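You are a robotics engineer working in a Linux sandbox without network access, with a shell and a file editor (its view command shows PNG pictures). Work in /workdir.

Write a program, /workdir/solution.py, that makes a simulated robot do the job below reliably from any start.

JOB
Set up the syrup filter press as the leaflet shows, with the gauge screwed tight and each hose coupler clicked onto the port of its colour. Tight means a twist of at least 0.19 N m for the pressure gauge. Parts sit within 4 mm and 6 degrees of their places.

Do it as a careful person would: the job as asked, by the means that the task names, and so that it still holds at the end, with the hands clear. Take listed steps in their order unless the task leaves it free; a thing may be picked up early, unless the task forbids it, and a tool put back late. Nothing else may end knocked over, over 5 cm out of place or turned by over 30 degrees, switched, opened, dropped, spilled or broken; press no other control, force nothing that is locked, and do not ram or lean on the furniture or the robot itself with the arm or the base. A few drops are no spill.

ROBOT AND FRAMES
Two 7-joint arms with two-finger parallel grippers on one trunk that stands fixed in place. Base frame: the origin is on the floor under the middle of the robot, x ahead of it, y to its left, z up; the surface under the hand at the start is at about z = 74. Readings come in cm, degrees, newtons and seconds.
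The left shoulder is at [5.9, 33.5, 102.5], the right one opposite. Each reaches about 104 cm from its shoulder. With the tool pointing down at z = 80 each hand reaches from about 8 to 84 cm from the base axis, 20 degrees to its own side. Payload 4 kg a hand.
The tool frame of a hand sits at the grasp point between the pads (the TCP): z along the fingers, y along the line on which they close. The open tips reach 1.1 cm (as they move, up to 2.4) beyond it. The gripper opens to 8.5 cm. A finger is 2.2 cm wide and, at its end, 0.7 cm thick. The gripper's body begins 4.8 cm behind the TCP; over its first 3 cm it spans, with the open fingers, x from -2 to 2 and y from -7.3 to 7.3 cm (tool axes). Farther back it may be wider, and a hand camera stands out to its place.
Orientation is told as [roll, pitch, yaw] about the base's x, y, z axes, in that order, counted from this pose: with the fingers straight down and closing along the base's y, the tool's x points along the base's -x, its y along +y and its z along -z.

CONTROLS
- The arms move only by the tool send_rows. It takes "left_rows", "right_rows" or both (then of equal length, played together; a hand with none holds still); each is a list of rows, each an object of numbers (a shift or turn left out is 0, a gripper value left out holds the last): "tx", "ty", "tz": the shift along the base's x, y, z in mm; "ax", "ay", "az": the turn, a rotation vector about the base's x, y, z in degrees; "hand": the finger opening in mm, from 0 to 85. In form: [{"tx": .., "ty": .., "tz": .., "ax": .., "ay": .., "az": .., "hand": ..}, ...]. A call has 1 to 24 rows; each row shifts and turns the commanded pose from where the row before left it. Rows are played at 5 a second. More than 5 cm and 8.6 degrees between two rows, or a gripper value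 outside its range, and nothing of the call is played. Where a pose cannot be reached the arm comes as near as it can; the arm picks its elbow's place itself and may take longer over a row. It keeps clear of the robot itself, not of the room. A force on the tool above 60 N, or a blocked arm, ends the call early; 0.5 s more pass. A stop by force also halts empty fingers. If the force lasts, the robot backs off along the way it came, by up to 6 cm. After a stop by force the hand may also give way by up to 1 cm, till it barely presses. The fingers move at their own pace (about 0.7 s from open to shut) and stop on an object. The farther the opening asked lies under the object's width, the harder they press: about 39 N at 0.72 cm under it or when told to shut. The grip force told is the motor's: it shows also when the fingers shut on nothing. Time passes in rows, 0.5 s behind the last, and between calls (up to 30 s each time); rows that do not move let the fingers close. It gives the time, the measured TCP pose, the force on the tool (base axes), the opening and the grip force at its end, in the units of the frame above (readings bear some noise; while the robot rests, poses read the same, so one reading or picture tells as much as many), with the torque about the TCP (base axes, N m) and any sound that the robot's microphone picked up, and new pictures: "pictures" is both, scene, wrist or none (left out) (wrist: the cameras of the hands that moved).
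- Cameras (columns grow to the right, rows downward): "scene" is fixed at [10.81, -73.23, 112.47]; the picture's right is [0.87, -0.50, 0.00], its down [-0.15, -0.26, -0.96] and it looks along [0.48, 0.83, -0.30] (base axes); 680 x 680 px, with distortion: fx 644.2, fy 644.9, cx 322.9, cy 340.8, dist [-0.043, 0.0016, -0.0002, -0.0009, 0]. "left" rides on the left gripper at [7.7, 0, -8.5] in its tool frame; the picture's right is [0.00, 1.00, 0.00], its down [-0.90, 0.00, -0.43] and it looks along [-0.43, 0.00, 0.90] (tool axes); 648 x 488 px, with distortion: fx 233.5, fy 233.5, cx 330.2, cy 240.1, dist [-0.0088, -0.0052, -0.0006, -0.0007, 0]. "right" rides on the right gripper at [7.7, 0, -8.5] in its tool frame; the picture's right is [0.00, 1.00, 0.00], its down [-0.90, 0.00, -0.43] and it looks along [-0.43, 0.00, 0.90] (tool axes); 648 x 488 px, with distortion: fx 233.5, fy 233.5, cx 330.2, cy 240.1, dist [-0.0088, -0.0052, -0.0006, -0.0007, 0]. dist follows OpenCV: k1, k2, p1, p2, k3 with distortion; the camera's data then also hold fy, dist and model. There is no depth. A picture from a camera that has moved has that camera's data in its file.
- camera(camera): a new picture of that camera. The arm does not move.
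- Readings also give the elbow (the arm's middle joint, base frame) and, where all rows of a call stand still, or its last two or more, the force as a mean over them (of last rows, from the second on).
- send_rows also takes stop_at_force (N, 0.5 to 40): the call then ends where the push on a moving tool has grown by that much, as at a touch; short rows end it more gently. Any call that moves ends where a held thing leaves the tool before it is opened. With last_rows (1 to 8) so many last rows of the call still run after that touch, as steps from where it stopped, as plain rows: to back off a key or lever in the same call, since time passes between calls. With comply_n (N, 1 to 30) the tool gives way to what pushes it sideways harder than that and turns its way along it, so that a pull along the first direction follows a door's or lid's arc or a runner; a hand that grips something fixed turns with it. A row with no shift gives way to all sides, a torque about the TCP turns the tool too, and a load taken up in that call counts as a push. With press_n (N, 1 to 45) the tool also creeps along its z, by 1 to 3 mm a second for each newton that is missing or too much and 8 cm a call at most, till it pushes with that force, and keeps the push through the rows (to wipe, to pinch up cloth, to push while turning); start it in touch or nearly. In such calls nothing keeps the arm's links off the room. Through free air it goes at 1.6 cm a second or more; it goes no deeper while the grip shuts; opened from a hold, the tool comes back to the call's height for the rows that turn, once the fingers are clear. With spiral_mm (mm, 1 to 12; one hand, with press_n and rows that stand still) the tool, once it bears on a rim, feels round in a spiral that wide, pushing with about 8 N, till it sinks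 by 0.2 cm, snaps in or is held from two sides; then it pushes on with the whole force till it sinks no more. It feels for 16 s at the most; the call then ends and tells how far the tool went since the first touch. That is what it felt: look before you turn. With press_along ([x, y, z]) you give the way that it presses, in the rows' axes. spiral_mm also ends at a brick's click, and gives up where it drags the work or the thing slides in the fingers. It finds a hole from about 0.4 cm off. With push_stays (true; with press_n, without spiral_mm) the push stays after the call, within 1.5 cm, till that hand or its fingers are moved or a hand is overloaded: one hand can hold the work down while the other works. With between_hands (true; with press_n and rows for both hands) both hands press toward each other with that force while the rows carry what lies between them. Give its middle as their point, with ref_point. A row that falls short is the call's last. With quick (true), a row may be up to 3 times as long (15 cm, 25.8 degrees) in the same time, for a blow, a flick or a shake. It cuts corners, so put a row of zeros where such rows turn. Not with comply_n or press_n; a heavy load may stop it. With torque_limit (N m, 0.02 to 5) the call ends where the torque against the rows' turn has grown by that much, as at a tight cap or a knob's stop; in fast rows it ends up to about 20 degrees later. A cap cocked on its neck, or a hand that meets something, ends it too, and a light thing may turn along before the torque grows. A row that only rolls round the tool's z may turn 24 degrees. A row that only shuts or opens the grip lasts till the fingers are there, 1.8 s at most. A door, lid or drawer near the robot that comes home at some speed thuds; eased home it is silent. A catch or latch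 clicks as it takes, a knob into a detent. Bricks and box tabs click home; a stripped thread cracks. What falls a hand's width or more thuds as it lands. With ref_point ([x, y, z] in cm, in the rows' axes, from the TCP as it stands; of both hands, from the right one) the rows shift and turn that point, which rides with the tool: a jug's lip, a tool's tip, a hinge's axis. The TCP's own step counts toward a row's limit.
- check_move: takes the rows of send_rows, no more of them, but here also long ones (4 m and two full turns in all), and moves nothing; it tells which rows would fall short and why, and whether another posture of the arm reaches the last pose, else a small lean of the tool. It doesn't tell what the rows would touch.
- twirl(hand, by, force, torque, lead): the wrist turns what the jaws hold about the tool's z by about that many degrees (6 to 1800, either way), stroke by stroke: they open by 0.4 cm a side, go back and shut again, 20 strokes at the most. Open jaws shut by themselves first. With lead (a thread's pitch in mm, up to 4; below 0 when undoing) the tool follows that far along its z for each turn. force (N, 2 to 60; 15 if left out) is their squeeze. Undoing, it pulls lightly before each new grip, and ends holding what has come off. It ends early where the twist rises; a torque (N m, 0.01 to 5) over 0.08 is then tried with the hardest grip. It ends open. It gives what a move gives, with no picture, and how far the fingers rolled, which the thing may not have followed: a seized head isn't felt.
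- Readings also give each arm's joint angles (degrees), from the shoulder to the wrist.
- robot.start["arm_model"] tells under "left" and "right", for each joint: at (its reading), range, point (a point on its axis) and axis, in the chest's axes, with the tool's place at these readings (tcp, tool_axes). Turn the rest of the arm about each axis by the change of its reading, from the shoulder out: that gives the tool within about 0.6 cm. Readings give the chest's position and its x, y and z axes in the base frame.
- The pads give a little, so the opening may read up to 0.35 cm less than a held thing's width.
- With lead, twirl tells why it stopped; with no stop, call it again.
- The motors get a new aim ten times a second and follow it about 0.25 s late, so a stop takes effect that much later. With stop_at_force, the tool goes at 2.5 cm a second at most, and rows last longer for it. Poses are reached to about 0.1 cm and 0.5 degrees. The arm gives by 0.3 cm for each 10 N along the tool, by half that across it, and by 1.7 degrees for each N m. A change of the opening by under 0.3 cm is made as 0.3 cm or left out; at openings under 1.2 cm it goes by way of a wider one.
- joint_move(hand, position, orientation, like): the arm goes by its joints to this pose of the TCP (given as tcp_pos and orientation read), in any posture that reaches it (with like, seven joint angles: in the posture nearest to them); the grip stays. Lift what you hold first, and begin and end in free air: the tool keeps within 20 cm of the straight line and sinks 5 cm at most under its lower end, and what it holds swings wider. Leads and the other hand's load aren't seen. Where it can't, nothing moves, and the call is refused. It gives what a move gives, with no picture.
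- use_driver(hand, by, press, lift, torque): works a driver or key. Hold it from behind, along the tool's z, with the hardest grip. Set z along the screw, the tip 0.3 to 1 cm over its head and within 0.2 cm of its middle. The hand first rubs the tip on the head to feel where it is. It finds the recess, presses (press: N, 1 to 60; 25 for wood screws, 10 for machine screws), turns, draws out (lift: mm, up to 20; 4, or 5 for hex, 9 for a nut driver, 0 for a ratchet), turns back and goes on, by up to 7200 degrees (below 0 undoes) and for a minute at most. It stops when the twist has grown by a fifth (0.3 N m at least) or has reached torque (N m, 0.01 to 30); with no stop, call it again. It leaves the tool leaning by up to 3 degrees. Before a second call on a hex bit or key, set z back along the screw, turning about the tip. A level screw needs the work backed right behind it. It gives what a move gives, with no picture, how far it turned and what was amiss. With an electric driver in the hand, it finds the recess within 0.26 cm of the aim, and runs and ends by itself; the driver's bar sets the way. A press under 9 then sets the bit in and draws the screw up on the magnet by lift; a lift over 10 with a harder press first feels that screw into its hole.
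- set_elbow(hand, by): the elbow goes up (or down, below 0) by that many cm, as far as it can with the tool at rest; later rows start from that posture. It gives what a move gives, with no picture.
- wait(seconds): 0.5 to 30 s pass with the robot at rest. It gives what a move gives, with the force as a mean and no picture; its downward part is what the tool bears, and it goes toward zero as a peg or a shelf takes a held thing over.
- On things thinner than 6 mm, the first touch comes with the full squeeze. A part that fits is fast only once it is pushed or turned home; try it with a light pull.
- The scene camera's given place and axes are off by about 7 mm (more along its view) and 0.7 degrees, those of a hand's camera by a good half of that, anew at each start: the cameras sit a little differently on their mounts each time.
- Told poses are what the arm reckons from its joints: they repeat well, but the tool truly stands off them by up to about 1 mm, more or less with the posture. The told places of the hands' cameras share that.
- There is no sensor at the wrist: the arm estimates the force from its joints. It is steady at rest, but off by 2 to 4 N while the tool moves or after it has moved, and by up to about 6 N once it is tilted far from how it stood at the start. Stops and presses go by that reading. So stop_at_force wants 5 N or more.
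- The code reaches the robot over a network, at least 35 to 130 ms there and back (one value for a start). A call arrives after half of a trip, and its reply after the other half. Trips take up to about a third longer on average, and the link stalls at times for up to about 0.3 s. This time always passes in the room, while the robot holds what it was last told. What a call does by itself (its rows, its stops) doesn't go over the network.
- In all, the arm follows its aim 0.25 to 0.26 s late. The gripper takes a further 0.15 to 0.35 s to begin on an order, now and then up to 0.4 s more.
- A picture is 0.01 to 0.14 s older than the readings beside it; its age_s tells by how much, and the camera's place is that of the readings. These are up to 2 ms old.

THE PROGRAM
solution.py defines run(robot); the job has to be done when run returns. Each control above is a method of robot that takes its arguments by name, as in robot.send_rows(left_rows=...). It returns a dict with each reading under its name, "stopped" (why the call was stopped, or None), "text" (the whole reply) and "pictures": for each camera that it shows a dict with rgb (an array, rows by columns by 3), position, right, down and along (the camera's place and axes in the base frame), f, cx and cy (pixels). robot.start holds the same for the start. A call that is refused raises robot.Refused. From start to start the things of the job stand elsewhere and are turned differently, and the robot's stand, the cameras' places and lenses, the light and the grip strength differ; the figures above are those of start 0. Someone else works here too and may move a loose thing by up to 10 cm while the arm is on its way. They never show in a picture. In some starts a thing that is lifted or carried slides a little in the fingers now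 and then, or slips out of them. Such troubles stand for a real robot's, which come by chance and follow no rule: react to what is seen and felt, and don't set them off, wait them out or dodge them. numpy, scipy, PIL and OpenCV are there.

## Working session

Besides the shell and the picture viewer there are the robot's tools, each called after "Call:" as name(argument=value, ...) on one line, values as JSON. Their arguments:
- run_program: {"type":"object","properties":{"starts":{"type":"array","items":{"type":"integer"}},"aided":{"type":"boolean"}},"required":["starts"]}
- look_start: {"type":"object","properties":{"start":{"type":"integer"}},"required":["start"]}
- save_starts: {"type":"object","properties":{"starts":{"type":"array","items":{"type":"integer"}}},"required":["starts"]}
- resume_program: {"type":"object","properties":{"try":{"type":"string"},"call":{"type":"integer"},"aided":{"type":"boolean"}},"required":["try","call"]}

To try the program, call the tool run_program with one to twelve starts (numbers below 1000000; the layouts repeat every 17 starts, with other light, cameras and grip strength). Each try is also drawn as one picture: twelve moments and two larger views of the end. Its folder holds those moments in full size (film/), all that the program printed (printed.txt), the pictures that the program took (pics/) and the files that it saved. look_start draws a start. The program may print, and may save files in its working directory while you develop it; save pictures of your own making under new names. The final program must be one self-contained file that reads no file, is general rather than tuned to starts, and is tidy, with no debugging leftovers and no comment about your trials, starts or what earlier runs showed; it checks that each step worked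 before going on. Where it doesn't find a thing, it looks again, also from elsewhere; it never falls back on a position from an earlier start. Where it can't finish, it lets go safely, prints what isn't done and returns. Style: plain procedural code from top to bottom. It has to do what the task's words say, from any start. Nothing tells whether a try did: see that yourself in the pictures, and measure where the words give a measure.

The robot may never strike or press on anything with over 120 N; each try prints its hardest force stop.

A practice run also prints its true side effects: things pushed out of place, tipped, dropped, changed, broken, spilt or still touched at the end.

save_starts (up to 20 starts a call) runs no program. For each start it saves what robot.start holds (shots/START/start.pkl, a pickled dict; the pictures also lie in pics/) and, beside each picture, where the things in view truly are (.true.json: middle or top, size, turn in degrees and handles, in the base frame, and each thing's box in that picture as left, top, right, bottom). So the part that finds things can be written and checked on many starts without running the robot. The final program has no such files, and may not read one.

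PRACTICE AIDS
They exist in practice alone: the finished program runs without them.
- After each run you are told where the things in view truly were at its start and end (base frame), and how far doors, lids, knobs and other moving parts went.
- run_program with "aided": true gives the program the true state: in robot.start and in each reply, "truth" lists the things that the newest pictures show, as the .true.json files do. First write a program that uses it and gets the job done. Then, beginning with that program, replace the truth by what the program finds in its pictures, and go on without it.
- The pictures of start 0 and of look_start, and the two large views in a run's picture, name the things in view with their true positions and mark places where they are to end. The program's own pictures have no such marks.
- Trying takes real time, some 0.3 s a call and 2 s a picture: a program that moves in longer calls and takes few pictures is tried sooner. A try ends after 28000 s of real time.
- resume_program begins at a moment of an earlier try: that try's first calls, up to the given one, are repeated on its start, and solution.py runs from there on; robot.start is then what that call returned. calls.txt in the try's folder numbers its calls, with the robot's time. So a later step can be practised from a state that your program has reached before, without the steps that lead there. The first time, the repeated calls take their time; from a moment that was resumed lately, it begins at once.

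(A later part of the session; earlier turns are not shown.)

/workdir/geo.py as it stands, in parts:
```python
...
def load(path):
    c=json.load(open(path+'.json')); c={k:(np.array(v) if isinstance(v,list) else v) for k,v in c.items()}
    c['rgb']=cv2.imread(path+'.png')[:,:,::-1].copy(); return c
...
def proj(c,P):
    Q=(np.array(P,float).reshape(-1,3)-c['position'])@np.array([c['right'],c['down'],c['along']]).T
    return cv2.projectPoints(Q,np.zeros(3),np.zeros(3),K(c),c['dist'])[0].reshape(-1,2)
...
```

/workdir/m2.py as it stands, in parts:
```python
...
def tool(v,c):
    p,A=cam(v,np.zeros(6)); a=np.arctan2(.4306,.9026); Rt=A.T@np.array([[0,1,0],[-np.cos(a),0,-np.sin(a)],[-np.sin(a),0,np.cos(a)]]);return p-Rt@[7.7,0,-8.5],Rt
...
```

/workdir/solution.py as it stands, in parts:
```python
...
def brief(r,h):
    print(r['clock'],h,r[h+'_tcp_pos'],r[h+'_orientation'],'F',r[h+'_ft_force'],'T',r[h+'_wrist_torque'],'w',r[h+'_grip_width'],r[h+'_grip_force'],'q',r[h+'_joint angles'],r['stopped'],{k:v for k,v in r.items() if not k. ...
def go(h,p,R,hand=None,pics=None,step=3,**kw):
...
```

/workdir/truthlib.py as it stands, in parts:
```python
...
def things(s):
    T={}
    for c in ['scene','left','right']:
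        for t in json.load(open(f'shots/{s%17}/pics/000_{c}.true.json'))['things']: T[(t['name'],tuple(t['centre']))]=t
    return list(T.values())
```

View /workdir/tmp/a.png

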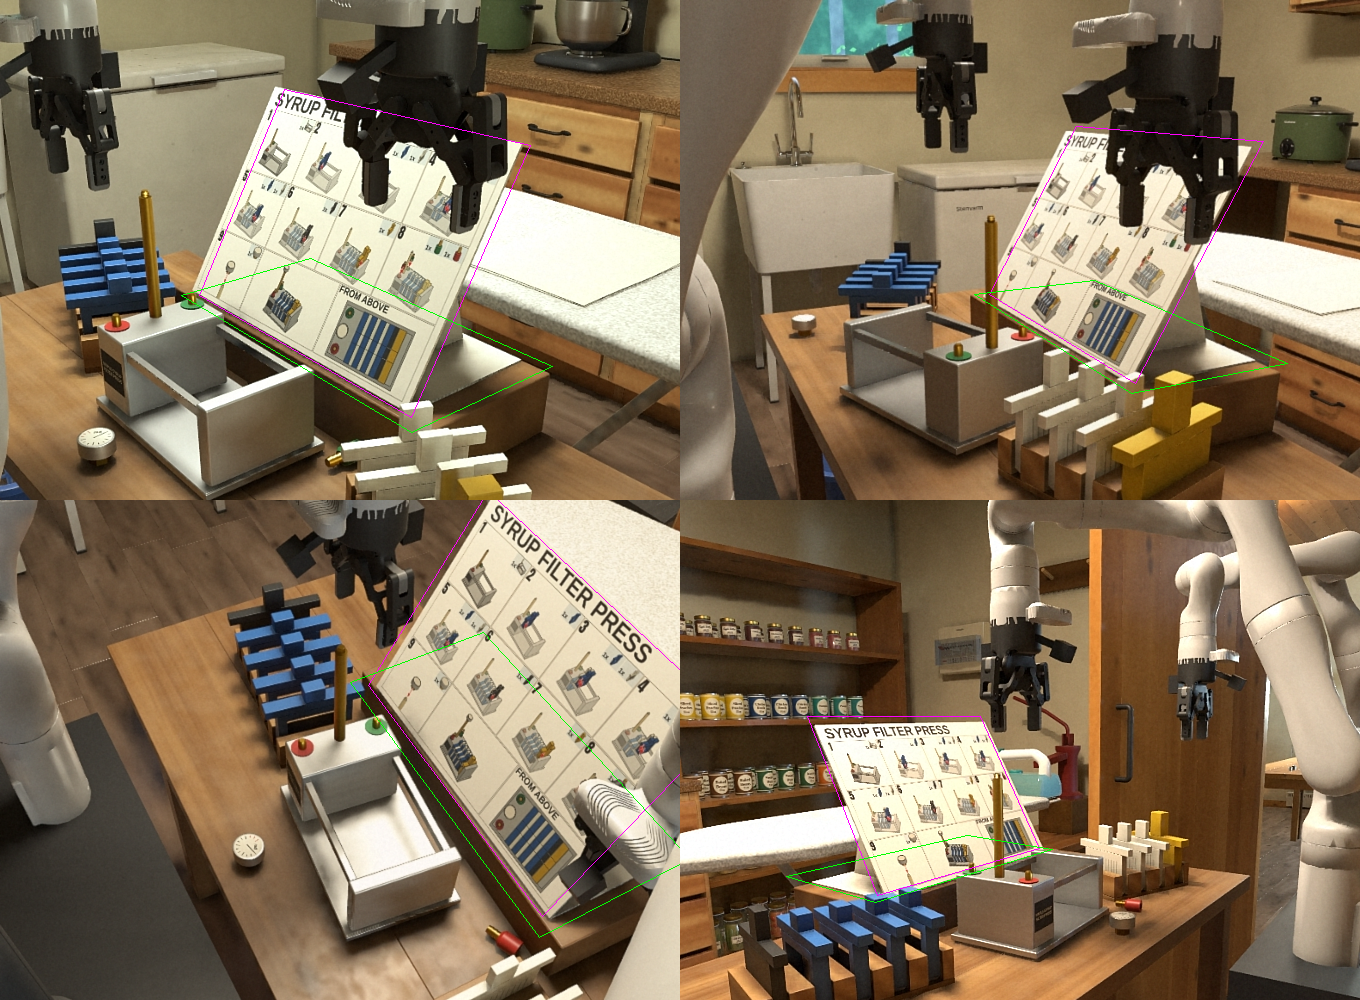

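```bash
cd /workdir; mkdir -p src; cat > src/a_base.py <<'E'
"""Sets up the syrup filter press: plates, wedge, hose couplers, pressure gauge.

Things are found by fitting their outlines to the pictures of the hand cameras.
Grips and ways are chosen by testing reach and clearance against those shapes.
Lengths are in cm, angles in degrees; a pose is a 4 x 4 matrix in the base frame.
"""
from functools import lru_cache
from itertools import product
from types import SimpleNamespace as Record

import cv2
import numpy as np
from numpy.linalg import inv, norm
from scipy.spatial.transform import Rotation

S = Record()  # all that is known during one run; filled in by begin()

HANDS = ("left", "right")
SIDE = {"left": 1, "right": -1}
OTHER = {"left": "right", "right": "left"}
UP = np.array([0.0, 0.0, 1.0])
FINGERS_DOWN = np.diag([-1.0, 1.0, -1.0, 1.0])
TABLE_HEIGHT = 74.0


# ---------------------------------------------------------------- poses

def frame(at=(0, 0, 0), yaw=0.0, pitch=0.0, roll=0.0):
    pose = np.eye(4)
    pose[:3, :3] = Rotation.from_euler("xyz", [roll, pitch, yaw], degrees=True).as_matrix()
    pose[:3, 3] = at
    return pose


def apply(pose, points):
    return np.asarray(points, float) @ pose[:3, :3].T + pose[:3, 3]


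def shifted(pose, by):
    pose = pose.copy()
    pose[..., :3, 3] += by
    return pose


def turned(pose, vector, pivot):
    turn = np.eye(4)
    turn[:3, :3] = Rotation.from_rotvec(vector, degrees=True).as_matrix()
    turn[:3, 3] = pivot - turn[:3, :3] @ pivot
    return turn @ pose


def backed(tool, by):
    return shifted(tool, -by * tool[..., :3, 2])


def difference(start, end):
    """The shift and the rotation vector that lead from one pose to another."""
    turn = Rotation.from_matrix(end[:3, :3] @ start[:3, :3].T).as_rotvec(degrees=True)
    return end[:3, 3] - start[:3, 3], turn


def heading(vector):
    return np.degrees(np.arctan2(vector[1], vector[0]))


def lean(pose):
    return np.degrees(np.arccos(np.clip(pose[2, 2], -1, 1)))


def wrap(angle):
    return (angle + 180) % 360 - 180


def unit(vectors):
    return vectors / (norm(vectors, axis=-1, keepdims=True) + 1e-9)


def span(reach, step):
    count = int(round(reach / step))
    return np.arange(-count, count + 1) * step


# ---------------------------------------------------------------- shapes
# The stand's x runs from its head block to its tail wall; a plate's x goes through
# its thickness. Each origin lies in the middle of the underside, with z up.

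STACK = ("frame", "waffle", "frame", "waffle", "frame", "waffle", "frame", "end plate", "wedge")
THICK = {"frame": 2.0, "waffle": 1.2, "end plate": 1.6, "wedge": 2.4}
TALL = {"frame": 11.6, "waffle": 13.0, "end plate": 13.0, "wedge": 14.4}
COLOUR = {"frame": "blue", "waffle": "white", "end plate": "dark", "wedge": "yellow",
          "red coupler": "red", "green coupler": "green", "gauge": "white"}
COUPLERS = ("red coupler", "green coupler")
RACKS = {"frame rack": ("end plate", "frame", "frame", "frame", "frame"),
         "waffle rack": ("waffle", "waffle", "waffle", "wedge")}
TAB_WIDTH, EAR_LOW, EAR_TOP, SLOT_FLOOR = 3.0, 8.2, 9.4, 0.8
HEAD_FACE, TAIL_FACE, RAIL_TOP = -5.75, 10.2, 10.0
PORT_X, PORT_Y, PORT_SEAT, PORT_TOP = -10.35, 5.2, 11.3, 12.6
PIPE_SEAT, PIPE_TOP = 26.2, 27.0


def box(x, y, z, drawn=True):
    """A solid: middle, half sizes, whether it is round, whether its edges show."""
    limits = np.array([v if np.ndim(v) else (-v, v) for v in (x, y, z)], float)
    return np.r_[limits.mean(1), abs(limits[:, 1] - limits[:, 0]) / 2, 0, drawn]


def drum(x, y, radius, z, drawn=True):
    return np.array([x, y, np.mean(z), radius, radius, (z[1] - z[0]) / 2, 1, drawn])


def ring(x, y, z, radius):
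    angles = np.radians(np.arange(0, 360, 45))
    return [(x + radius * np.cos(a), y + radius * np.sin(a), z) for a in angles]


def slots(rack):
    return [np.array([5.0 * i - 2.5 * (len(RACKS[rack]) - 1), 0, SLOT_FLOOR])
            for i in range(len(RACKS[rack]))]


def holder_solids(rack):
    half = 2.5 * len(RACKS[rack]) + 0.4
    cuts = [slot[0] + side * (THICK[kind] / 2 + 0.15)
            for slot, kind in zip(slots(rack), RACKS[rack]) for side in (-1, 1)]
    walls = np.reshape([-half, *cuts, half], (-1, 2))
    return [box(half, 6, (0, SLOT_FLOOR))] + [box(wall, 6, (SLOT_FLOOR, 5)) for wall in walls]


@lru_cache(None)
def solids(kind):
    if kind in THICK:
        half = THICK[kind] / 2
        rows = [box(0.5 if kind == "wedge" else half, 5.0, (0, 4.5), False),
                box(half, 5.48, (4.5, EAR_LOW)), box(half, 7.2, (EAR_LOW, EAR_TOP)),
                box(half, TAB_WIDTH / 2, (EAR_TOP, TALL[kind]))]
    elif kind in COUPLERS:
        rows = [drum(0, 0, 1.14, (0, 2.42)), drum(0, 0, 0.8, (2.42, 2.8), False),
                drum(0, 0, 0.55, (2.8, 4.58))]
    elif kind == "gauge":
        rows = [drum(0, 0, 0.9, (0, 1.3), False), drum(0, 0, 2.05, (1.3, 3.07))]
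    elif kind == "stand":
        rows = [box(12.85, 8, (0, 1.4)), box((-12.22, -5.83), 6.9, (1.4, 11.2)),
                box((10.3, 12.1), 6.9, (1.4, 10.8)), drum(PORT_X, 0, 0.71, (11.2, PIPE_SEAT)),
                drum(PORT_X, 0, 0.45, (PIPE_SEAT, PIPE_TOP))]
        for side in (-1, 1):
            rows += [box((-5.83, 10.3), (5.66 * side, 6.52 * side), (8.82, RAIL_TOP)),
                     drum(PORT_X, PORT_Y * side, 1.49, (11.2, PORT_SEAT)),
                     drum(PORT_X, PORT_Y * side, 0.52, (PORT_SEAT, PORT_TOP))]
    elif kind in RACKS:
        rows = holder_solids(kind)
        for slot, plate in zip(slots(kind), RACKS[kind]):
            rows += list(solids(plate) + np.r_[slot, np.zeros(5)])
    elif kind == "leaflet":
        rows = [box((0, 0.1), 21, (0, 29.7))]
    elif kind == "plinth":
        rows = [box((-2.0, 21.5), 23, (0, 8.2)), box((8, 19), 21, (8.2, 20), False)]
    else:
        rows = holder_solids(kind.replace("holder", "rack"))
    return np.array(rows)


@lru_cache(None)
def marks(kind):
    """Points on a thing's surface, by the colour they should show."""
    if kind in THICK:
        half = THICK[kind] / 2
        points = [(0, y, EAR_TOP) for y in (-6.5, -4.5, -2.5, 2.5, 4.5, 6.5)] + [(0, 0, TALL[kind])]
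        points += [(x, y, z) for x in (-half, half)
                   for y, z in ((0, 10.5), (-6, 8.8), (6, 8.8), (-4.9, 6), (4.9, 6))]
        found = {COLOUR[kind]: points}
    elif kind in COUPLERS:
        found = {COLOUR[kind]: [p for z in (0.4, 1.2, 2.0) for p in ring(0, 0, z, 1.14)]}
    elif kind == "gauge":
        found = {"white": ring(0, 0, 3.07, 0.6) + ring(0, 0, 3.07, 1.4)}
    elif kind == "stand":
        found = {"red": ring(PORT_X, -PORT_Y, PORT_SEAT, 1.0),
                 "green": ring(PORT_X, PORT_Y, PORT_SEAT, 1.0)}
    elif kind == "leaflet":
        found = {"white": [(0, y, z) for y in (-20, -10, 0, 10, 20) for z in (1, 8, 15, 22, 29)]}
    else:
        found = {}
        for slot, plate in zip(slots(kind), RACKS[kind]) if kind in RACKS else ():
            found.setdefault(COLOUR[plate], []).extend(marks(plate)[COLOUR[plate]][:7] + slot)
    return {colour: np.array(points, float) for colour, points in found.items()}


def tip_reach(opening):
    """How far the finger tips stand beyond the TCP."""
    return np.sqrt(5.7 ** 2 - (opening / 2 - 0.6) ** 2) - 3.3


def hand_solids(opening):
    """The gripper in the tool frame; the first four solids are the fingers."""
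    gap, tip = opening / 2, tip_reach(opening)
    pairs = [(1.1, (gap, gap + 0.75), (tip - 3.75, tip)),
             (0.8, (gap + 0.75, gap + 1.5), (tip - 3.75, tip - 0.4)),
             (1.75, (gap, gap + 3.2), (tip - 6.0, tip - 4.0)),
             (1.95, (2.0, 6.3 + 0.13 * opening), (-9.5, tip - 6.0))]
    rows = [box(x, side * np.array(y), z) for x, y, z in pairs for side in (-1, 1)]
    return np.array(rows + [box(1.95, 2.0, (-10, -4.8)), drum(0, 0, 3.8, (-22, -10)),
                            box((-5.4, -3), 1.75, (-12, -8.2)), box((3.5, 7.5), 4.7, (-16.4, -14)),
                            box((3.7, 7), 0.6, (-12.5, -10)), box((6.5, 9.8), 1.3, (-11.4, -8.2))])


def thing(kind, pose):
    return Record(kind=kind, pose=pose, solids=solids(kind))


def gather(things):
    """All solids of some things, each with its own axes and middle in the base frame."""
    rows = np.vstack([t.solids for t in things])
    return Record(axes=np.array([t.pose[:3, :3] for t in things for _ in t.solids]),
                  middle=np.vstack([apply(t.pose, t.solids[:, :3]) for t in things]),
                  half=rows[:, 3:6], round=rows[:, 6] > 0)


def distance(world, points, within=8.0):
    """From each point to the nearest solid (below zero inside), told up to a limit."""
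    nearest = np.full(len(points), within)
    for axes, middle, half, is_round in zip(world.axes, world.middle, world.half, world.round):
        offset = points - middle
        near = np.flatnonzero(np.einsum("ij,ij->i", offset, offset) < (norm(half) + within) ** 2)
        if len(near):
            local = axes.T @ offset[near].T
            if is_round:
                out = np.array([np.hypot(local[0], local[1]) - half[0], abs(local[2]) - half[2]])
            else:
                out = abs(local) - half[:, None]
            gap = np.sqrt((np.maximum(out, 0) ** 2).sum(0)) + np.minimum(out.max(0), 0)
            nearest[near] = np.minimum(nearest[near], gap)
    return nearest


def hidden(world, eye, points):
    """Which points cannot be seen from the eye."""
    scale = world.axes / np.maximum(world.half - 0.03, 0.01)[:, None, :]
    start = np.einsum("mi,mij->jm", eye - world.middle, scale)[..., None]
    ray = scale.transpose(2, 0, 1) @ (points - eye).T + 1e-9
    one, two = (-1 - start) / ray, (1 - start) / ray
    enter, leave = np.minimum(one, two), np.maximum(one, two)
    if world.round.any():
        s, r = start[:2, world.round], ray[:2, world.round]
        a, b = (r * r).sum(0), (r * s).sum(0)
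        root = np.sqrt(np.maximum(b * b - a * ((s * s).sum(0) - 1), 0))
        enter[:2, world.round], leave[:2, world.round] = (-b - root) / a, (-b + root) / a
    enter, leave = enter.max(0), leave.min(0)
    return ((enter < leave) & (enter < 1) & (leave > 0)).any(0)


def others(*left_out):
    return [t for t in S.things if not any(t is one for one in left_out)]
E
cat > src/b_vision.py <<'E'


# ---------------------------------------------------------------- seeing

def make_view(hand, reply):
    picture = reply["pictures"][hand]
    lens = np.array([[picture["f"], 0, picture["cx"]],
                     [0, picture.get("fy", picture["f"]), picture["cy"]], [0, 0, 1]], float)
    rgb = np.asarray(picture["rgb"], np.float32)
    grid = cv2.initUndistortRectifyMap(lens, np.array(picture.get("dist", np.zeros(5)), float),
                                       None, lens, rgb.shape[1::-1], cv2.CV_32FC1)
    rgb = cv2.remap(rgb, *grid, cv2.INTER_CUBIC, borderMode=cv2.BORDER_REPLICATE)
    pose = frame(picture["position"])
    axes = np.column_stack([picture[axis] for axis in ("right", "down", "along")])
    pose[:3, :3] = Rotation.from_matrix(axes).as_matrix()
    gripper = hand_solids(reply[hand + "_grip_width"])[:9] + [0, 0, 0, 0.15, 0.15, 0.15, 0, 0]
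    return Record(hand=hand, told=pose, lens=lens, maps={},
                  rgb=np.clip(cv2.GaussianBlur(rgb, (0, 0), 0.6), 0, 255),
                  gripper=Record(pose=tool_pose(hand, reply), solids=gripper))


def camera_pose(view):
    return view.told @ S.mount[view.hand]


def projection(view):
    return view.lens @ inv(camera_pose(view))[:3]


def ramp(value, low, high):
    return np.clip((value - low) / (high - low), 0, 1)


def colour_map(view, colour, slack=0):
    """How much each pixel, or one within the slack, looks like a colour."""
    if (colour, slack) not in view.maps:
        hue, vivid, light = cv2.split(cv2.cvtColor(view.rgb / 255, cv2.COLOR_RGB2HSV))
        if colour == "white":
            match = ramp(vivid, 0.36, 0.22) * ramp(light, 0.35, 0.55)
        elif colour == "dark":
            match = ramp(vivid, 0.55, 0.4) * ramp(light, 0.9, 0.6) * ramp(abs(hue - 215), 20, 40)
        else:
            middle, width, least = {"red": (0, 15, 0.3), "green": (125, 50, 0.14),
                                    "blue": (215, 25, 0.2), "yellow": (50, 12, 0.5)}[colour]
            match = (ramp(abs(wrap(hue - middle)), width + 3, width - 3)
                     * ramp(vivid, least * 0.7, least * 1.2) * ramp(light, 0.06, 0.14))
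        view.maps[colour, slack] = cv2.dilate(match, np.ones((2 * slack + 1,) * 2, np.uint8))
    return view.maps[colour, slack]


def edge_map(view, blur):
    """The edge direction at each pixel, as a complex number of twice its angle."""
    if blur not in view.maps:
        across, down = (cv2.Sobel(view.rgb, -1, *order, scale=1 / 8) for order in ((1, 0), (0, 1)))
        xx, yy, xy = (cv2.GaussianBlur(term.sum(2), (0, 0), 0.6)
                      for term in (across * across, down * down, across * down))
        power = xx + yy
        power = np.maximum(power, 0.5 * cv2.dilate(power, np.ones((3, 3), np.uint8))) + 60
        real, imaginary = (cv2.GaussianBlur(term / power, (0, 0), blur) for term in (xx - yy, 2 * xy))
        view.maps[blur] = real + 1j * imaginary
    return view.maps[blur]


@lru_cache(None)
def fixed_edges(kind, step):
    """Points and directions along the edges and rims of a shape."""
    whole = gather([thing(kind, np.eye(4))])
    points, directions, axes = [], [], np.eye(3)
    for middle, half, (is_round, drawn) in (np.split(row, [3, 6]) for row in solids(kind)):
        if drawn and is_round:
            angles = np.linspace(0, 2 * np.pi, max(12, int(9 * half[0] / step)), endpoint=False)
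            out = np.c_[np.cos(angles), np.sin(angles), 0 * angles]
            for end in (-1, 1):
                points.append(middle + half * (out + end * UP))
                directions.append(np.cross(UP, out))
        elif drawn:
            for axis, one, two in product(range(3), (-1, 1), (-1, 1)):
                first, second = one * axes[axis - 1], two * axes[axis - 2]
                along = np.linspace(-1, 1, int(2 * half[axis] / step) + 3)[1:-1, None]
                line = middle + half * (first + second + along * axes[axis])
                filled = [distance(whole, line + 0.03 * nudge) < 0
                          for nudge in (first - second, second - first, first + second)]
                line = line[~(filled[0] | filled[1]) | filled[2]]
                points.append(line)
                directions.append(np.tile(axes[axis], (len(line), 1)))
    return np.vstack(points), np.vstack(directions)


def outline(item, eye, step):
    """Edge points and directions in the base frame, with the flanks of round solids."""
    points, directions = ([part] for part in fixed_edges(item.kind, step))
    eye = apply(inv(item.pose), eye)
    for solid in item.solids[(item.solids[:, 6:].min(1) > 0) & (item.solids[:, 5] > 0.2)]:
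        middle, half = solid[:3], solid[3:6]
        toward = (eye - middle)[:2]
        if norm(toward) > half[0]:
            along = np.linspace(-1, 1, int(3 * half[2] / step) + 3)[1:-1, None]
            for side in (-1, 1):
                angle = np.radians(heading(toward)) + side * np.arccos(half[0] / norm(toward))
                points.append(middle + half * ([np.cos(angle), np.sin(angle), 0] + along * UP))
                directions.append(np.tile(UP, (len(along), 1)))
    return apply(item.pose, np.vstack(points)), np.vstack(directions) @ item.pose[:3, :3].T


def pixels(matrix, points):
    rays = points @ matrix[:, :3].T + matrix[:, 3]
    return rays[:, :2] / np.maximum(rays[:, 2:], 0.01)


def in_sight(view, points, world):
    at = pixels(projection(view), points)
    seen = ((at > 6) & (at < np.array(view.rgb.shape[1::-1]) - 7)).all(1)
    seen[seen] = ~hidden(world, camera_pose(view)[:3, 3], points[seen])
    return seen


def seen_edges(view, item, world, step):
    """The visible edge points of a thing, their pixels and their normals in the picture."""
    points, directions = outline(item, camera_pose(view)[:3, 3], step)
    seen = in_sight(view, points, world)
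    points, matrix = points[seen], projection(view)
    at = pixels(matrix, points)
    along = unit(pixels(matrix, points + 0.01 * directions[seen]) - at)
    return points, at, along[:, ::-1] * [-1, 1]


def sample_step(item):
    return 0.25 if item.kind in COUPLERS + ("gauge",) else 0.4 if item.kind in THICK else 0.7


def look_up(image, matrix, points, shifts):
    """Values of an image under points, for each shift of them."""
    rays = (points @ matrix[:, :3].T + matrix[:, 3]).T.astype(np.float32)
    rays = rays[:, None, :] + (matrix[:, :3] @ shifts.T).astype(np.float32)[:, :, None]
    column, row = (rays[:2] / np.maximum(rays[2], 0.1) + 0.5).astype(np.int32)
    return image[row.clip(0, image.shape[0] - 1), column.clip(0, image.shape[1] - 1)]


def likeness(item, views, shifts=np.zeros((1, 3)), blur=0.5):
    """From 0 to 1, how well a thing's edges and colours agree with the views, for each shift."""
    sums, counts = {"edge": np.zeros(len(shifts))}, {"edge": 8}
    for view in views:
        world, matrix = gather(others(item) + [item, view.gripper]), projection(view)
        points, _, normals = seen_edges(view, item, world, sample_step(item) * (2 if blur > 1 else 1))
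        found = look_up(edge_map(view, blur), matrix, points, shifts)
        sums["edge"] += (found @ (normals[:, 0] - 1j * normals[:, 1]) ** 2).real
        counts["edge"] += len(points)
        for colour, spots in marks(item.kind).items():
            spots = apply(item.pose, spots)
            spots = spots[in_sight(view, spots, world)]
            found = look_up(colour_map(view, colour, int(blur)), matrix, spots, shifts)
            sums[colour] = sums.get(colour, 0.25) + found.sum(1)
            counts[colour] = counts.get(colour, 0.5) + len(spots)
    score = np.maximum(sums.pop("edge"), 0) / counts["edge"]
    for colour, total in sums.items():
        score = score * ramp(total / counts[colour], 0, 0.7) ** (1 / len(sums))
    return score


def best_pose(item, views, poses, shifts, blur):
    """Puts a thing at the best of some poses and shifts; returns its likeness there."""
    best = (-1, item.pose)
    for item.pose in poses:
        score = likeness(item, views, shifts, blur)
        if score.max() > best[0]:
            best = (score.max(), shifted(item.pose, shifts[score.argmax()]))
    item.pose = best[1]
    return best[0]


def level_shifts(reach, step):
    return np.array(list(product(span(reach, step), span(reach, step), [0.0])))


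def find_edges(view, at, normals, reach):
    """How far along each normal the picture has an edge, and how clear it is."""
    steps = span(reach + 1, 0.5)
    profile = 0
    for aside in (-1, 0, 1):
        line = (at + aside * normals[:, ::-1] * [-1, 1])[:, None] + steps[:, None] * normals[:, None]
        profile = profile + cv2.remap(view.rgb, line.astype(np.float32), None, cv2.INTER_CUBIC,
                                      borderMode=cv2.BORDER_REPLICATE) / 3
    slope = norm(profile[:, 2:] - profile[:, :-2], axis=2)
    before, middle, after = slope[:, :-2], slope[:, 1:-1], slope[:, 2:]
    merit = (middle > before) * (middle >= after) * np.sqrt(middle) * np.exp(-(steps[2:-2] / reach) ** 2)
    best = np.arange(len(at)), merit.argmax(1)
    a, b, c = before[best], middle[best], after[best]
    offset = steps[2:-2][best[1]] + np.clip(0.25 * (a - c) / (a - 2 * b + c - 1e-6), -0.5, 0.5)
    return offset, ramp(b, 5, 30) * (merit[best] > 0)


def refine(items, views, spread, reaches=(4, 3, 2, 1.5), axes=None, calibrate=()):
    """Fits poses, and the mounts of some hands' cameras, to the edges in the views.

    spread tells how far the three shifts and three turns may be off, in the given
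    frame or else along the base's axes about the thing's origin.
    """
    firmness = 1 / np.r_[np.tile(np.maximum(spread, 1e-4), len(items)), [0.5] * 6 * len(calibrate)] ** 2
    moved = np.zeros(len(firmness))
    for reach in reaches:
        blocks, errors, weights = [], [], []
        for view, (index, item) in product(views, enumerate(items)):
            world = gather(others(*items) + items + [view.gripper])
            points, at, normals = seen_edges(view, item, world, sample_step(item))
            if len(points) == 0:
                continue
            matrix = projection(view)
            depth = points @ matrix[2, :3] + matrix[2, 3]
            slope = (normals @ matrix[:2, :3] - np.outer((normals * at).sum(1), matrix[2, :3])) / depth[:, None]
            block = np.zeros((len(points), len(firmness)))
            columns = [(index, frame(item.pose[:3, 3]) if axes is None else axes, 1)]
            if view.hand in calibrate:
                columns.append((len(items) + calibrate.index(view.hand), camera_pose(view), -1))
            for column, base, sign in columns:
                twist = np.radians(np.cross(points - base[:3, 3], slope))
                block[:, 6 * column:6 * column + 6] = sign * np.c_[slope @ base[:3, :3], twist @ base[:3, :3]]
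            error, weight = find_edges(view, at, normals, reach)
            blocks.append(block)
            errors.append(error)
            weights.append(weight / 3)
        if not blocks:
            return
        block, error, weight = np.vstack(blocks), np.concatenate(errors), np.concatenate(weights)
        change = np.zeros(len(firmness))
        for _ in range(6):
            trust = weight / (1 + ((error - block @ change) / (0.3 * reach)) ** 2)
            change = np.linalg.solve(block.T @ (block * trust[:, None]) + np.diag(firmness),
                                     block.T @ (trust * error) - firmness * moved)
        moved += change
        change = change.reshape(-1, 2, 3)
        for item, (shift, turn) in zip(items, change):
            base = frame(item.pose[:3, 3]) if axes is None else axes
            item.pose = shifted(turned(item.pose, base[:3, :3] @ turn, base[:3, 3]), base[:3, :3] @ shift)
        for hand, (shift, turn) in zip(calibrate, change[len(items):]):
            S.mount[hand] = S.mount[hand] @ turned(frame(shift), turn, shift)


def colour_spots(views, colour, height, size, count):
    """Places at a height over the table where the views show a patch of a colour."""
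    xs, ys = np.arange(15, 100, 0.5), np.arange(-110, 110, 0.5)
    grid = np.stack(np.meshgrid(xs, ys, [S.table + height], indexing="ij"), -1).reshape(-1, 3)
    total, looks = np.zeros(len(grid)), np.full(len(grid), 0.5)
    for view in views:
        seen = in_sight(view, grid, gather([view.gripper]))
        match = look_up(colour_map(view, colour, 1), projection(view), grid, np.zeros((1, 3)))[0] * seen
        taken = np.flatnonzero(match > 0.1)
        seen[taken] = in_sight(view, grid[taken], gather(S.things + [view.gripper]))
        total += match * seen
        looks += seen
    plan = (total / looks).reshape(len(xs), len(ys))
    plan = cv2.GaussianBlur(plan, (0, 0), 0.7 * size) - 0.7 * cv2.GaussianBlur(plan, (0, 0), 2 * size)
    peaks = np.flatnonzero((plan == cv2.dilate(plan, np.ones((7, 7), np.uint8))) & (plan > 0.02))
    return grid[peaks[np.argsort(-plan.ravel()[peaks])[:count]]]


def search(kind, views, seeds, resting, reach, yaws):
    """Tries a shape about some seed points; resting is its pose with the seed as origin."""
    best = None
    small = kind in COUPLERS + ("gauge",)
    for seed in seeds:
        item = thing(kind, np.eye(4))
        best_pose(item, views, [frame(seed, yaw) @ resting for yaw in yaws],
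                  level_shifts(reach, 0.25 if small else 0.5), 1.0 if small else 2.0)
        poses = [turned(item.pose, yaw * UP, seed) for yaw in span(6, 1.5)]
        best_pose(item, views, poses, level_shifts(0.8, 0.2), 1.0)
        refine([item], views, (0.5, 0.5, 0, 0, 0, 5), (3, 2))
        item.score = likeness(item, views)[0]
        if best is None or item.score > best.score:
            best = item
    return best


def detect(kind, views):
    """The likeliest place of a thing that rests on the table and is not yet known."""
    around = np.arange(0, 360, 6)
    if kind == "stand":
        reds, greens = (colour_spots(views, colour, PORT_SEAT, 3, 5) for colour in ("red", "green"))
        tries = [([red], frame((-PORT_X, PORT_Y, -PORT_SEAT)), 1.5, heading(green - red) - 90 + span(15, 3))
                 for red, green in product(reds, greens) if abs(norm(green - red) - 2 * PORT_Y) < 2.5]
    elif kind == "frame rack":
        tries = [(colour_spots(views, "blue", 10, 10, 2), frame((-2.5, 0, -10)), 6, around)]
    elif kind == "waffle rack":
        tries = [(colour_spots(views, "yellow", 10, 6, 3), frame((-7.5, 0, -10)), 5, around)]
    elif kind == "leaflet":
        seed = S.stand.pose[:3, 3] + [15, 0, 8.4]
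        tries = [([seed], frame(pitch=30), 12, span(21, 3))]
    elif kind == "gauge":
        tries = [(colour_spots(views, "white", 3.07, 4, 8), frame((0, 0, -3.07)), 1.5, [0])]
    else:
        seeds = colour_spots(views, COLOUR[kind], 1.15, 2.5, 3)
        tries = [(seeds, frame((-1.3, 0, 0), pitch=90), 1.25, around[::2]),
                 (seeds, frame((0, 0, -1.15)), 1.25, [0])]
    found = [search(kind, views, *one) for one in tries]
    return max(filter(None, found), key=lambda item: item.score, default=None)
E
cat > src/c_arm.py <<'E'


# ---------------------------------------------------------------- reach and clearance

UPPER_ARM, FOREARM, WRIST_TO_TCP = 42.1, 31.5, 31.0


def tool_pose(hand, reply=None):
    reply = reply or S.reply
    roll, pitch, yaw = reply[hand + "_orientation"]
    return frame(reply[hand + "_tcp_pos"], yaw, pitch, roll) @ FINGERS_DOWN


def posture(hand, tools):
    """Joint angles, elbow and wrist for tool poses, with the elbow up."""
    along = tools[..., :3, 2]
    wrist = tools[..., :3, 3] - WRIST_TO_TCP * along
    line = wrist - S.shoulder[hand]
    stretch = norm(line, axis=-1)
    out = unit(line * [1, 1, 0])
    inner = (UPPER_ARM ** 2 + stretch ** 2 - FOREARM ** 2) / (2 * UPPER_ARM * stretch)
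    slope = np.arccos(line[..., 2] / stretch) - np.arccos(np.clip(inner, -1, 1))
    upper = np.sin(slope)[..., None] * out + np.cos(slope)[..., None] * UP
    elbow = S.shoulder[hand] + UPPER_ARM * upper
    fore, hinge = unit(wrist - elbow), np.cross(UP, out)
    knuckle = unit(np.cross(fore, along))

    def angle(first, second, axis):
        return np.arctan2((np.cross(first, second) * axis).sum(-1), (first * second).sum(-1))

    joints = [-SIDE[hand] * np.arctan2(out[..., 1], out[..., 0]), slope, 0 * slope,
              angle(upper, fore, hinge), SIDE[hand] * angle(hinge, knuckle, fore),
              angle(fore, along, knuckle), SIDE[hand] * angle(knuckle, -tools[..., :3, 1], along)]
    return Record(joints=np.degrees(np.stack(joints, -1)), elbow=elbow, wrist=wrist, stretch=stretch)


def strain(hand, tools):
    """0 where the arm is at ease in a pose, 1 at the most that it is asked to do."""
    arm = posture(hand, tools)
    q = np.moveaxis(arm.joints, -1, 0)
    limits = [(arm.stretch, 66, 72.2), (arm.stretch, 36, 28), (abs(q[0]), 75, 110),
              (abs(q[4]), 90, 135), (q[5], 35, 16), (q[5], 100, 111), (abs(q[6]), 125, 155),
              (norm((arm.wrist - S.shoulder[hand])[..., :2], axis=-1), 24, 17), (arm.wrist[..., 0], 20, 10)]
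    return np.maximum(np.max([(value - easy) / (most - easy) for value, easy, most in limits], 0), 0)


def skin(shape, step):
    """Points all over the surface of some solids."""
    points = []
    for solid in shape:
        lines = [np.linspace(-1, 1, int(np.ceil(2 * half / step)) + 1) for half in solid[3:6]]
        grid = np.array(list(product(*lines)))
        grid = grid[abs(grid).max(1) == 1]
        if solid[6]:
            grid[:, :2] = unit(grid[:, :2]) * abs(grid[:, :2]).max(1, keepdims=True)
        points.append(solid[:3] + grid * solid[3:6])
    return np.vstack(points)


@lru_cache(None)
def hand_points(opening):
    """Points of the hand in the tool frame, and the room that each one needs."""
    shape = hand_solids(opening)
    groups = [(skin(shape[:4], 1.1), 0.1), (skin(shape[4:6], 1.8), 0.3), (skin(shape[6:], 2.0), 0.7),
              (np.outer([-23, -25, -27], UP), 5.2), (np.outer([-29, -31], UP), 7.0)]
    return (np.vstack([points for points, _ in groups]),
            np.concatenate([np.full(len(points), room) for points, room in groups]))


def surroundings(*left_out):
    table = Record(pose=frame((60, 0, S.table)), solids=np.array([box(70, 150, (-20, 0))]))
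    return gather(others(*left_out) + [table])


def room_for(world, poses, points, room=0.0):
    """The least spare room of some points that ride along, at each pose."""
    placed = points @ poses[:, :3, :3].transpose(0, 2, 1) + poses[:, None, :3, 3]
    gaps = distance(world, placed.reshape(-1, 3), np.max(room) + 3.0)
    return (gaps.reshape(len(poses), -1) - room).min(1)


def clearance(hand, tools, opening, world):
    """The spare room of the hand and forearm at each tool pose."""
    tools = np.asarray(tools)
    points, room = hand_points(round(opening, 1))
    spare = [room_for(world, tools, points[part], room[part]) for part in (room < 1, room >= 1)]
    arm = posture(hand, tools)
    forearm = np.linspace(arm.wrist, arm.elbow, 8)
    spare.append(distance(world, forearm.reshape(-1, 3), 11.0).reshape(8, -1).min(0) - 8)
    return np.min(spare, 0)


def gap_to_other_arm(hand, tools):
    arm, other = posture(hand, tools), tool_pose(OTHER[hand])
    joints = [other[:3, 3], backed(other, WRIST_TO_TCP)[:3, 3], np.array(S.reply[OTHER[hand] + "_elbow"]),
              S.shoulder[OTHER[hand]]]
    theirs = np.vstack([np.linspace(a, b, 8) for a, b in zip(joints, joints[1:])])
    mine = np.concatenate([np.linspace(tools[:, :3, 3], arm.wrist, 6), np.linspace(arm.wrist, arm.elbow, 5)])
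    return norm(mine[:, :, None] - theirs, axis=-1).min((0, 2))


# ---------------------------------------------------------------- ways through free air

def to_numbers(pose):
    """A pose as its place, the tilt of its z from the vertical, and a turn about that z."""
    tilt = unit(np.cross(UP, pose[:3, 2])) * lean(pose)
    level = turned(pose, -tilt, pose[:3, 3])
    return np.r_[pose[:3, 3], tilt[:2], heading(level[:3, 0])]


def to_poses(numbers):
    tilt = Rotation.from_rotvec(np.c_[numbers[:, 3:5], np.zeros(len(numbers))], degrees=True)
    poses = np.tile(np.eye(4), (len(numbers), 1, 1))
    poses[:, :3, :3] = (tilt * Rotation.from_rotvec(np.outer(numbers[:, 5], UP), degrees=True)).as_matrix()
    poses[:, :3, 3] = numbers[:, :3]
    return poses


def row_counts(corners):
    legs = np.diff(corners, axis=0)
    return np.maximum(norm(legs[:, :3], axis=1) / 2.2, norm(legs[:, 3:], axis=1) / 7)


def detours(start, goal, riders):
    """Ways from start to goal by two corners, shortest first.

    A rider is a frame fixed to the tool whose tilt and turn change evenly on the way.
    """
    ways = {}
    for index, rider in enumerate(riders):
        first, last = to_numbers(start @ rider), to_numbers(goal @ rider)
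        turn = wrap(last[5] - first[5])
        top = max(first[2], last[2])
        heights = [0, top, top + 3] + [S.table + h for h in (22, 28, 34, 40) if S.table + h > top + 4]
        for whole, height, back_one, back_two, upright in product(
                (turn, turn - np.copysign(360, turn)), heights, (0, 6, 13, 22), (0, 6, 13, 22), (0, 1)):
            end = np.r_[last[:5], first[5] + whole]
            corners = np.array([first, first, end, end])
            corners[1:3, 2] = np.maximum(corners[1:3, 2], height)
            corners[1:3, 0] -= (back_one, back_two)
            corners[1:3, 3:5] *= 1 - upright
            length = row_counts(corners).sum() + 0.1 * (back_one + back_two)
            ways[index, corners.round().tobytes()] = (length, corners, rider)
    for _, corners, rider in sorted(ways.values(), key=lambda way: way[0]):
        legs = [np.linspace(a, b, int(np.ceil(count)) + 1)[1:]
                for a, b, count in zip(corners, corners[1:], row_counts(corners))]
        yield to_poses(np.vstack([corners[:1], *legs])) @ inv(rider)


def routes(hand, start, goal, opening, load=None):
    """Yields tool paths within reach that keep the hand and its load clear of all things."""
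    world, riders = surroundings(load), [FINGERS_DOWN]
    if load is not None:
        held = inv(start) @ load.pose
        cargo = apply(held, skin(load.solids, 1.2))
        if lean(load.pose) < 25 and lean(goal @ held) < 25:
            riders = [shifted(held, -held[:3, 3])]

    def spare(tools):
        room = np.minimum(clearance(hand, tools, opening, world), gap_to_other_arm(hand, tools) - 17)
        return room if load is None else np.minimum(room, room_for(world, tools, cargo, 0.3))

    ends = np.array([start, goal])
    room_at_ends, most = spare(ends) - 0.15, max(1.1, strain(hand, ends).max() + 0.05)
    for tools in detours(start, goal, riders):
        if strain(hand, tools).max() > most:
            continue
        if abs(np.diff(posture(hand, tools).joints, axis=0)).max(initial=0) > 30:
            continue
        away = norm(tools[:, None, :3, 3] - ends[:, :3, 3], axis=2)
        needed = np.minimum((room_at_ends + 0.15 * away).min(1), 1.5)
        if all((spare(tools[part]) >= needed[part]).all() for part in (np.s_[::4], np.s_[:])):
            yield tools


# ---------------------------------------------------------------- moving

def call(name, **arguments):
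    S.reply = getattr(S.robot, name)(**arguments)
    return S.reply


def opening_of(hand):
    return S.reply[hand + "_grip_width"]


def force_on(hand):
    return np.array(S.reply[hand + "_ft_force"])


def rows_through(start, poses, step=4.5, turn_step=8.0):
    rows = []
    for pose in poses:
        shift, turn = difference(start, pose)
        count = int(np.ceil(max(norm(shift) / step, norm(turn) / turn_step, 1)))
        values = np.r_[shift * 10, turn] / count
        rows += [dict(zip(("tx", "ty", "tz", "ax", "ay", "az"), values.tolist())) for _ in range(count)]
        start = pose
    return rows


def move(hand, poses, step=4.5, opening=None, **options):
    """Takes the tool through some poses; tells whether it got to the last one."""
    rows = rows_through(S.aim[hand], poses, step) + [{}]
    if opening is not None:
        rows[0]["hand"] = 10.0 * opening
    for part in np.array_split(rows, int(np.ceil(len(rows) / 24))):
        if call("send_rows", **{hand + "_rows": list(part)}, **options)["stopped"]:
            break
    shift, turn = difference(poses[-1], tool_pose(hand))
    if S.reply["stopped"] or norm(shift) > 0.6 or norm(turn) > 3:
        S.aim[hand] = tool_pose(hand)
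        return norm(shift) < 0.15 and norm(turn) < 1
    S.aim[hand] = poses[-1]
    return True


def set_fingers(hand, opening):
    call("send_rows", **{hand + "_rows": [{"hand": 10.0 * opening}, {}, {}]})


def falls_short(hand, tools):
    waypoints = tools[np.unique(np.linspace(0, len(tools) - 1, 24).round().astype(int))]
    answer = S.robot.check_move(**{hand + "_rows": rows_through(S.aim[hand], waypoints, 400, 180)})
    return "would fall short" in answer["text"]


def travel(hand, goal, opening=None, load=None):
    """Goes to a tool pose through free air; tells whether that worked."""
    start = tool_pose(hand)
    held = None if load is None else inv(start) @ load.pose
    widest = max(opening_of(hand), opening or 0)
    for _, tools in zip(range(4), routes(hand, start, goal, widest, load)):
        if falls_short(hand, tools):
            continue
        arrived = move(hand, tools, opening=opening)
        shift, turn = difference(S.aim[hand], tool_pose(hand))
        S.aim[hand] = shifted(turned(S.aim[hand], 0.5 * turn, goal[:3, 3]), 0.7 * shift)
        if load is not None:
            load.pose = tool_pose(hand) @ held
        return arrived
    return False


def swing_to(hand, goal):
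    """Goes by the joints into the elbow-up posture; for use high over the table."""
    angles = Rotation.from_matrix((goal @ FINGERS_DOWN)[:3, :3]).as_euler("xyz", degrees=True)
    try:
        call("joint_move", hand=hand, position=goal[:3, 3].tolist(), orientation=angles.tolist(),
             like=posture(hand, goal).joints.tolist())
    except S.robot.Refused as e:
        print(e)  # DEV
        return False
    S.aim[hand] = tool_pose(hand)
    return True


def look(hand):
    return make_view(hand, {**S.reply, "pictures": S.robot.camera(camera=hand)["pictures"]})
E
cat > src/z_tmp.py <<'E'

def begin(robot):
    vars(S).clear()
    S.robot, S.reply, S.things, S.table = robot, robot.start, [], TABLE_HEIGHT
    chest = frame(robot.start["chest position"])
    chest[:3, :3] = np.transpose(robot.start["chest axes"])
    S.shoulder = {hand: apply(chest, (6.0, 33.3 * SIDE[hand], 0)) for hand in HANDS}
    S.aim = {hand: tool_pose(hand) for hand in HANDS}
    S.mount = {hand: np.eye(4) for hand in HANDS}
E
cat > devtail.py <<'E'


# ---- development wrapper
import pickle as _pk, time as _tm
_run = run
class _Spy:
    def __init__(s, r): s.r = r; s.start = r.start; s.Refused = r.Refused; s.n = 0; s.f = open('log.pkl', 'wb'); s.t0 = _tm.process_time(); s.save('start', {}, r.start)
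    def save(s, name, k, r):
        r = dict(r)
        if r.get('pictures'): r['pictures'] = {c: {**p, 'rgb': cv2.imencode('.jpg', np.asarray(p['rgb'])[:, :, ::-1], [1, 96, cv2.IMWRITE_JPEG_SAMPLING_FACTOR, 0x111111])[1]} for c, p in r['pictures'].items()}
        st = dict(things=[(t.kind, t.pose.copy()) for t in getattr(S, 'things', [])], mount=dict(getattr(S, 'mount', {})), table=getattr(S, 'table', 74))
        _pk.dump((s.n, name, k, r, st), s.f); s.f.flush()
    def __getattr__(s, name):
        def f(**k):
            s.n += 1
            r = getattr(s.r, name)(**k); s.save(name, k, r)
            h = k.get('hand') or ('left' if 'left_rows' in k else 'right' if 'right_rows' in k else None)
            extra = [l[:230] for l in r['text'].split('\n') if not l.startswith(('left_', 'right_', 'chest', 'clock')) and 'joints allow' not in l]
            if name == 'check_move':
                if 'short' in r['text']: print(f'   #{s.n} check', extra)
            elif h: print(f'   #{s.n}', r['clock'], name[:5], h[0], {a: b for a, b in k.items() if not a.endswith('rows') and a not in ('hand', 'position', 'orientation', 'like', 'press_along')} or '', r[h + '_tcp_pos'], r[h + '_orientation'], 'F', r[h + '_ft_force'], 'T', r[h + '_wrist_torque'], 'w', r[h + '_grip_width'], 'q', [round(x) for x in r[h + '_joint angles']], *extra)
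            else: print(f'   #{s.n}', name, *k.values(), *[e for e in extra if 'sound' in e or 'heard' in e])
            return r
        return f
def run(robot):
    np.set_printoptions(precision=2, suppress=True, linewidth=200)
    spy = _Spy(robot); w = _tm.time()
    _run(spy)
    print('cpu', round(_tm.process_time() - spy.t0), 'wall', round(_tm.time() - w)); print(' ' * 2500)
E
cat > tmp/survey.py <<'E'
def run(robot):
    begin(robot)
    middle = np.mean([S.aim[h][1, 3] for h in HANDS]) + 7
    for hand in HANDS:
        here = S.aim[hand]
        move(hand, [shifted(here, [-2, 0, max(0, 113 - here[2, 3])])])
        swing_to(hand, frame((44, middle + 24 * SIDE[hand], 113), 180, 45) @ FINGERS_DOWN)
    for hand in HANDS: look(hand)
E
cat src/a_base.py src/b_vision.py src/c_arm.py src/z_tmp.py tmp/survey.py devtail.py > solution.py; python -c "import solution"
```

```text
(no output)
```

Call:
run_program(starts=[1,4,16])

```text
start 1: the program ran to its end; ended at 24 s after 6 calls; force stops 0; side effects: none; picture: runs/006_start1/film.png
truly, at the start (base frame, cm): filter press stand middle [48.1, 4.2, 87.5], turned -80.0 degrees; filter frame middle [57.5, 42.3, 80.6], turned -115.0 degrees; waffle plate middle [54.3, -18.3, 81.3], turned -86.0 degrees; filter frame middle [55.4, 37.8, 80.6], turned -115.0 degrees; waffle plate middle [54.6, -23.3, 81.3], turned -86.0 degrees; filter frame middle [53.3, 33.3, 80.6], turned -115.0 degrees; waffle plate middle [54.9, -28.3, 81.3], turned -86.0 degrees; filter frame middle [51.1, 28.8, 80.6], turned -115.0 degrees; end plate middle [59.7, 46.8, 81.3], turned -115.0 degrees; closing wedge middle [55.3, -33.3, 82.0], turned -86.0 degrees; pressure gauge middle [39.2, 36.7, 75.5],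 turned -151.0 degrees; hose coupler middle [41.4, -17.0, 75.1], turned -180.0 degrees; hose coupler middle [38.0, -21.6, 75.1], turned 16.0 degrees; press leaflet middle [73.1, 4.5, 95.3], turned -88.0 degrees; slotted holder middle [55.4, 37.8, 76.5], turned -115.0 degrees; slotted holder middle [54.8, -25.8, 76.5], turned -86.0 degrees
truly, at the end (base frame, cm): filter press stand middle [48.1, 4.2, 87.5], turned -80.0 degrees; filter frame middle [57.5, 42.3, 80.6], turned -115.0 degrees; waffle plate middle [54.3, -18.3, 81.3], turned -86.0 degrees; filter frame middle [55.4, 37.8, 80.6], turned -115.0 degrees; waffle plate middle [54.6, -23.3, 81.3], turned -86.0 degrees; filter frame middle [53.3, 33.3, 80.6], turned -115.0 degrees; waffle plate middle [54.9, -28.3, 81.3], turned -86.0 degrees; filter frame middle [51.1, 28.8, 80.6], turned -115.0 degrees; end plate middle [59.7, 46.8, 81.3], turned -115.0 degrees; closing wedge middle [55.3, -33.3, 82.0], turned -86.0 degrees; pressure gauge middle [39.2, 36.7, 75.5], turned -151.0 degrees; hose coupler middle [41.4, -17.0, 75.1], turned -180.0 degrees; hose coupler middle [38.0, -21.6, 75.1], turned 16.0 degrees; slotted holder middle [54.8, -25.8, 76.5], turned -86.0 degrees; slotted holder middle [55.4, 37.8, 76.5], turned -115.0 degrees; press leaflet middle [73.1, 4.5, 95.3], turned -88.0 degrees

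start 4: the program ran to its end; ended at 24 s after 6 calls; force stops 0; side effects: none; picture: runs/006_start4/film.png
truly, at the start (base frame, cm): filter press stand middle [67.6, 4.9, 87.5], turned 112.0 degrees; filter frame middle [76.3, 42.9, 80.6], turned -95.0 degrees; waffle plate middle [72.7, -20.7, 81.3], turned -95.0 degrees; filter frame middle [76.0, 37.9, 80.6], turned -95.0 degrees; waffle plate middle [72.3, -25.7, 81.3], turned -95.0 degrees; filter frame middle [75.6, 32.9, 80.6], turned -95.0 degrees; waffle plate middle [71.8, -30.7, 81.3], turned -95.0 degrees; filter frame middle [75.2, 27.9, 80.6], turned -95.0 degrees; end plate middle [76.7, 47.8, 81.3], turned -95.0 degrees; closing wedge middle [71.4, -35.6, 82.0], turned -95.0 degrees; pressure gauge middle [63.2, 36.7, 75.5], turned -105.0 degrees; hose coupler middle [56.4, -36.9, 75.1], turned -94.0 degrees; hose coupler middle [57.8, -21.8, 75.1], turned 133.0 degrees; slotted holder middle [72.1, -28.2, 76.5], turned -95.0 degrees
truly, at the end (base frame, cm): filter press stand middle [67.6, 4.9, 87.5], turned 112.0 degrees; filter frame middle [76.3, 42.9, 80.6], turned -95.0 degrees; waffle plate middle [72.7, -20.7, 81.3], turned -95.0 degrees; filter frame middle [76.0, 37.9, 80.6], turned -95.0 degrees; waffle plate middle [72.3, -25.7, 81.3], turned -95.0 degrees; filter frame middle [75.6, 32.9, 80.6], turned -95.0 degrees; waffle plate middle [71.8, -30.7, 81.3], turned -95.0 degrees; filter frame middle [75.2, 27.9, 80.6], turned -95.0 degrees; end plate middle [76.7, 47.8, 81.3], turned -95.0 degrees; closing wedge middle [71.4, -35.6, 82.0], turned -95.0 degrees; pressure gauge middle [63.2, 36.7, 75.5], turned -105.0 degrees; hose coupler middle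 [56.4, -36.9, 75.1], turned -94.0 degrees; hose coupler middle [57.8, -21.8, 75.1], turned 133.0 degrees

start 16: the program ran to its end; ended at 26 s after 6 calls; force stops 0; side effects: none; picture: runs/006_start16/film.png
truly, at the start (base frame, cm): filter press stand middle [49.0, 45.7, 87.5], turned -87.0 degrees; filter frame middle [56.3, 85.8, 80.6], turned -106.0 degrees; waffle plate middle [48.8, 20.3, 81.3], turned -112.0 degrees; filter frame middle [54.9, 81.0, 80.6], turned -106.0 degrees; waffle plate middle [46.9, 15.6, 81.3], turned -112.0 degrees; filter frame middle [53.6, 76.2, 80.6], turned -106.0 degrees; waffle plate middle [45.1, 11.0, 81.3], turned -112.0 degrees; filter frame middle [52.2, 71.4, 80.6], turned -106.0 degrees; end plate middle [57.7, 90.6, 81.3], turned -106.0 degrees; closing wedge middle [43.2, 6.3, 82.0], turned -112.0 degrees; pressure gauge middle [35.4, 40.2, 75.5], turned 42.0 degrees; hose coupler middle [39.7, 28.6, 75.1], turned 9.0 degrees; hose coupler middle [57.7, 26.8, 75.1], turned -113.0 degrees; press leaflet middle [70.3, 46.2, 95.3], turned -92.0 degrees; slotted holder middle [46.0, 13.3, 76.5], turned -112.0 degrees; slotted holder middle [54.9, 81.0, 76.5], turned -106.0 degrees
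truly, at the end (base frame, cm): filter press stand middle [49.0, 45.7, 87.5], turned -87.0 degrees; filter frame middle [56.3, 85.8, 80.6], turned -106.0 degrees; waffle plate middle [48.8, 20.3, 81.3], turned -112.0 degrees; filter frame middle [54.9, 81.0, 80.6], turned -106.0 degrees; waffle plate middle [46.9, 15.6, 81.3], turned -112.0 degrees; filter frame middle [53.6, 76.2, 80.6], turned -106.0 degrees; waffle plate middle [45.1, 11.0, 81.3], turned -112.0 degrees; filter frame middle [52.2, 71.4, 80.6], turned -106.0 degrees; end plate middle [57.7, 90.6, 81.3], turned -106.0 degrees; closing wedge middle [43.2, 6.3, 82.0], turned -112.0 degrees; pressure gauge middle [35.4, 40.2, 75.5], turned 42.0 degrees; hose coupler middle [39.7, 28.6, 75.1], turned 9.0 degrees; hose coupler middle [57.7, 26.8, 75.1], turned -113.0 degrees; press leaflet middle [70.3, 46.2, 95.3], turned -92.0 degrees; slotted holder middle [46.0, 13.3, 76.5], turned -112.0 degrees; slotted holder middle [54.9, 81.0, 76.5], turned -106.0 degrees
```

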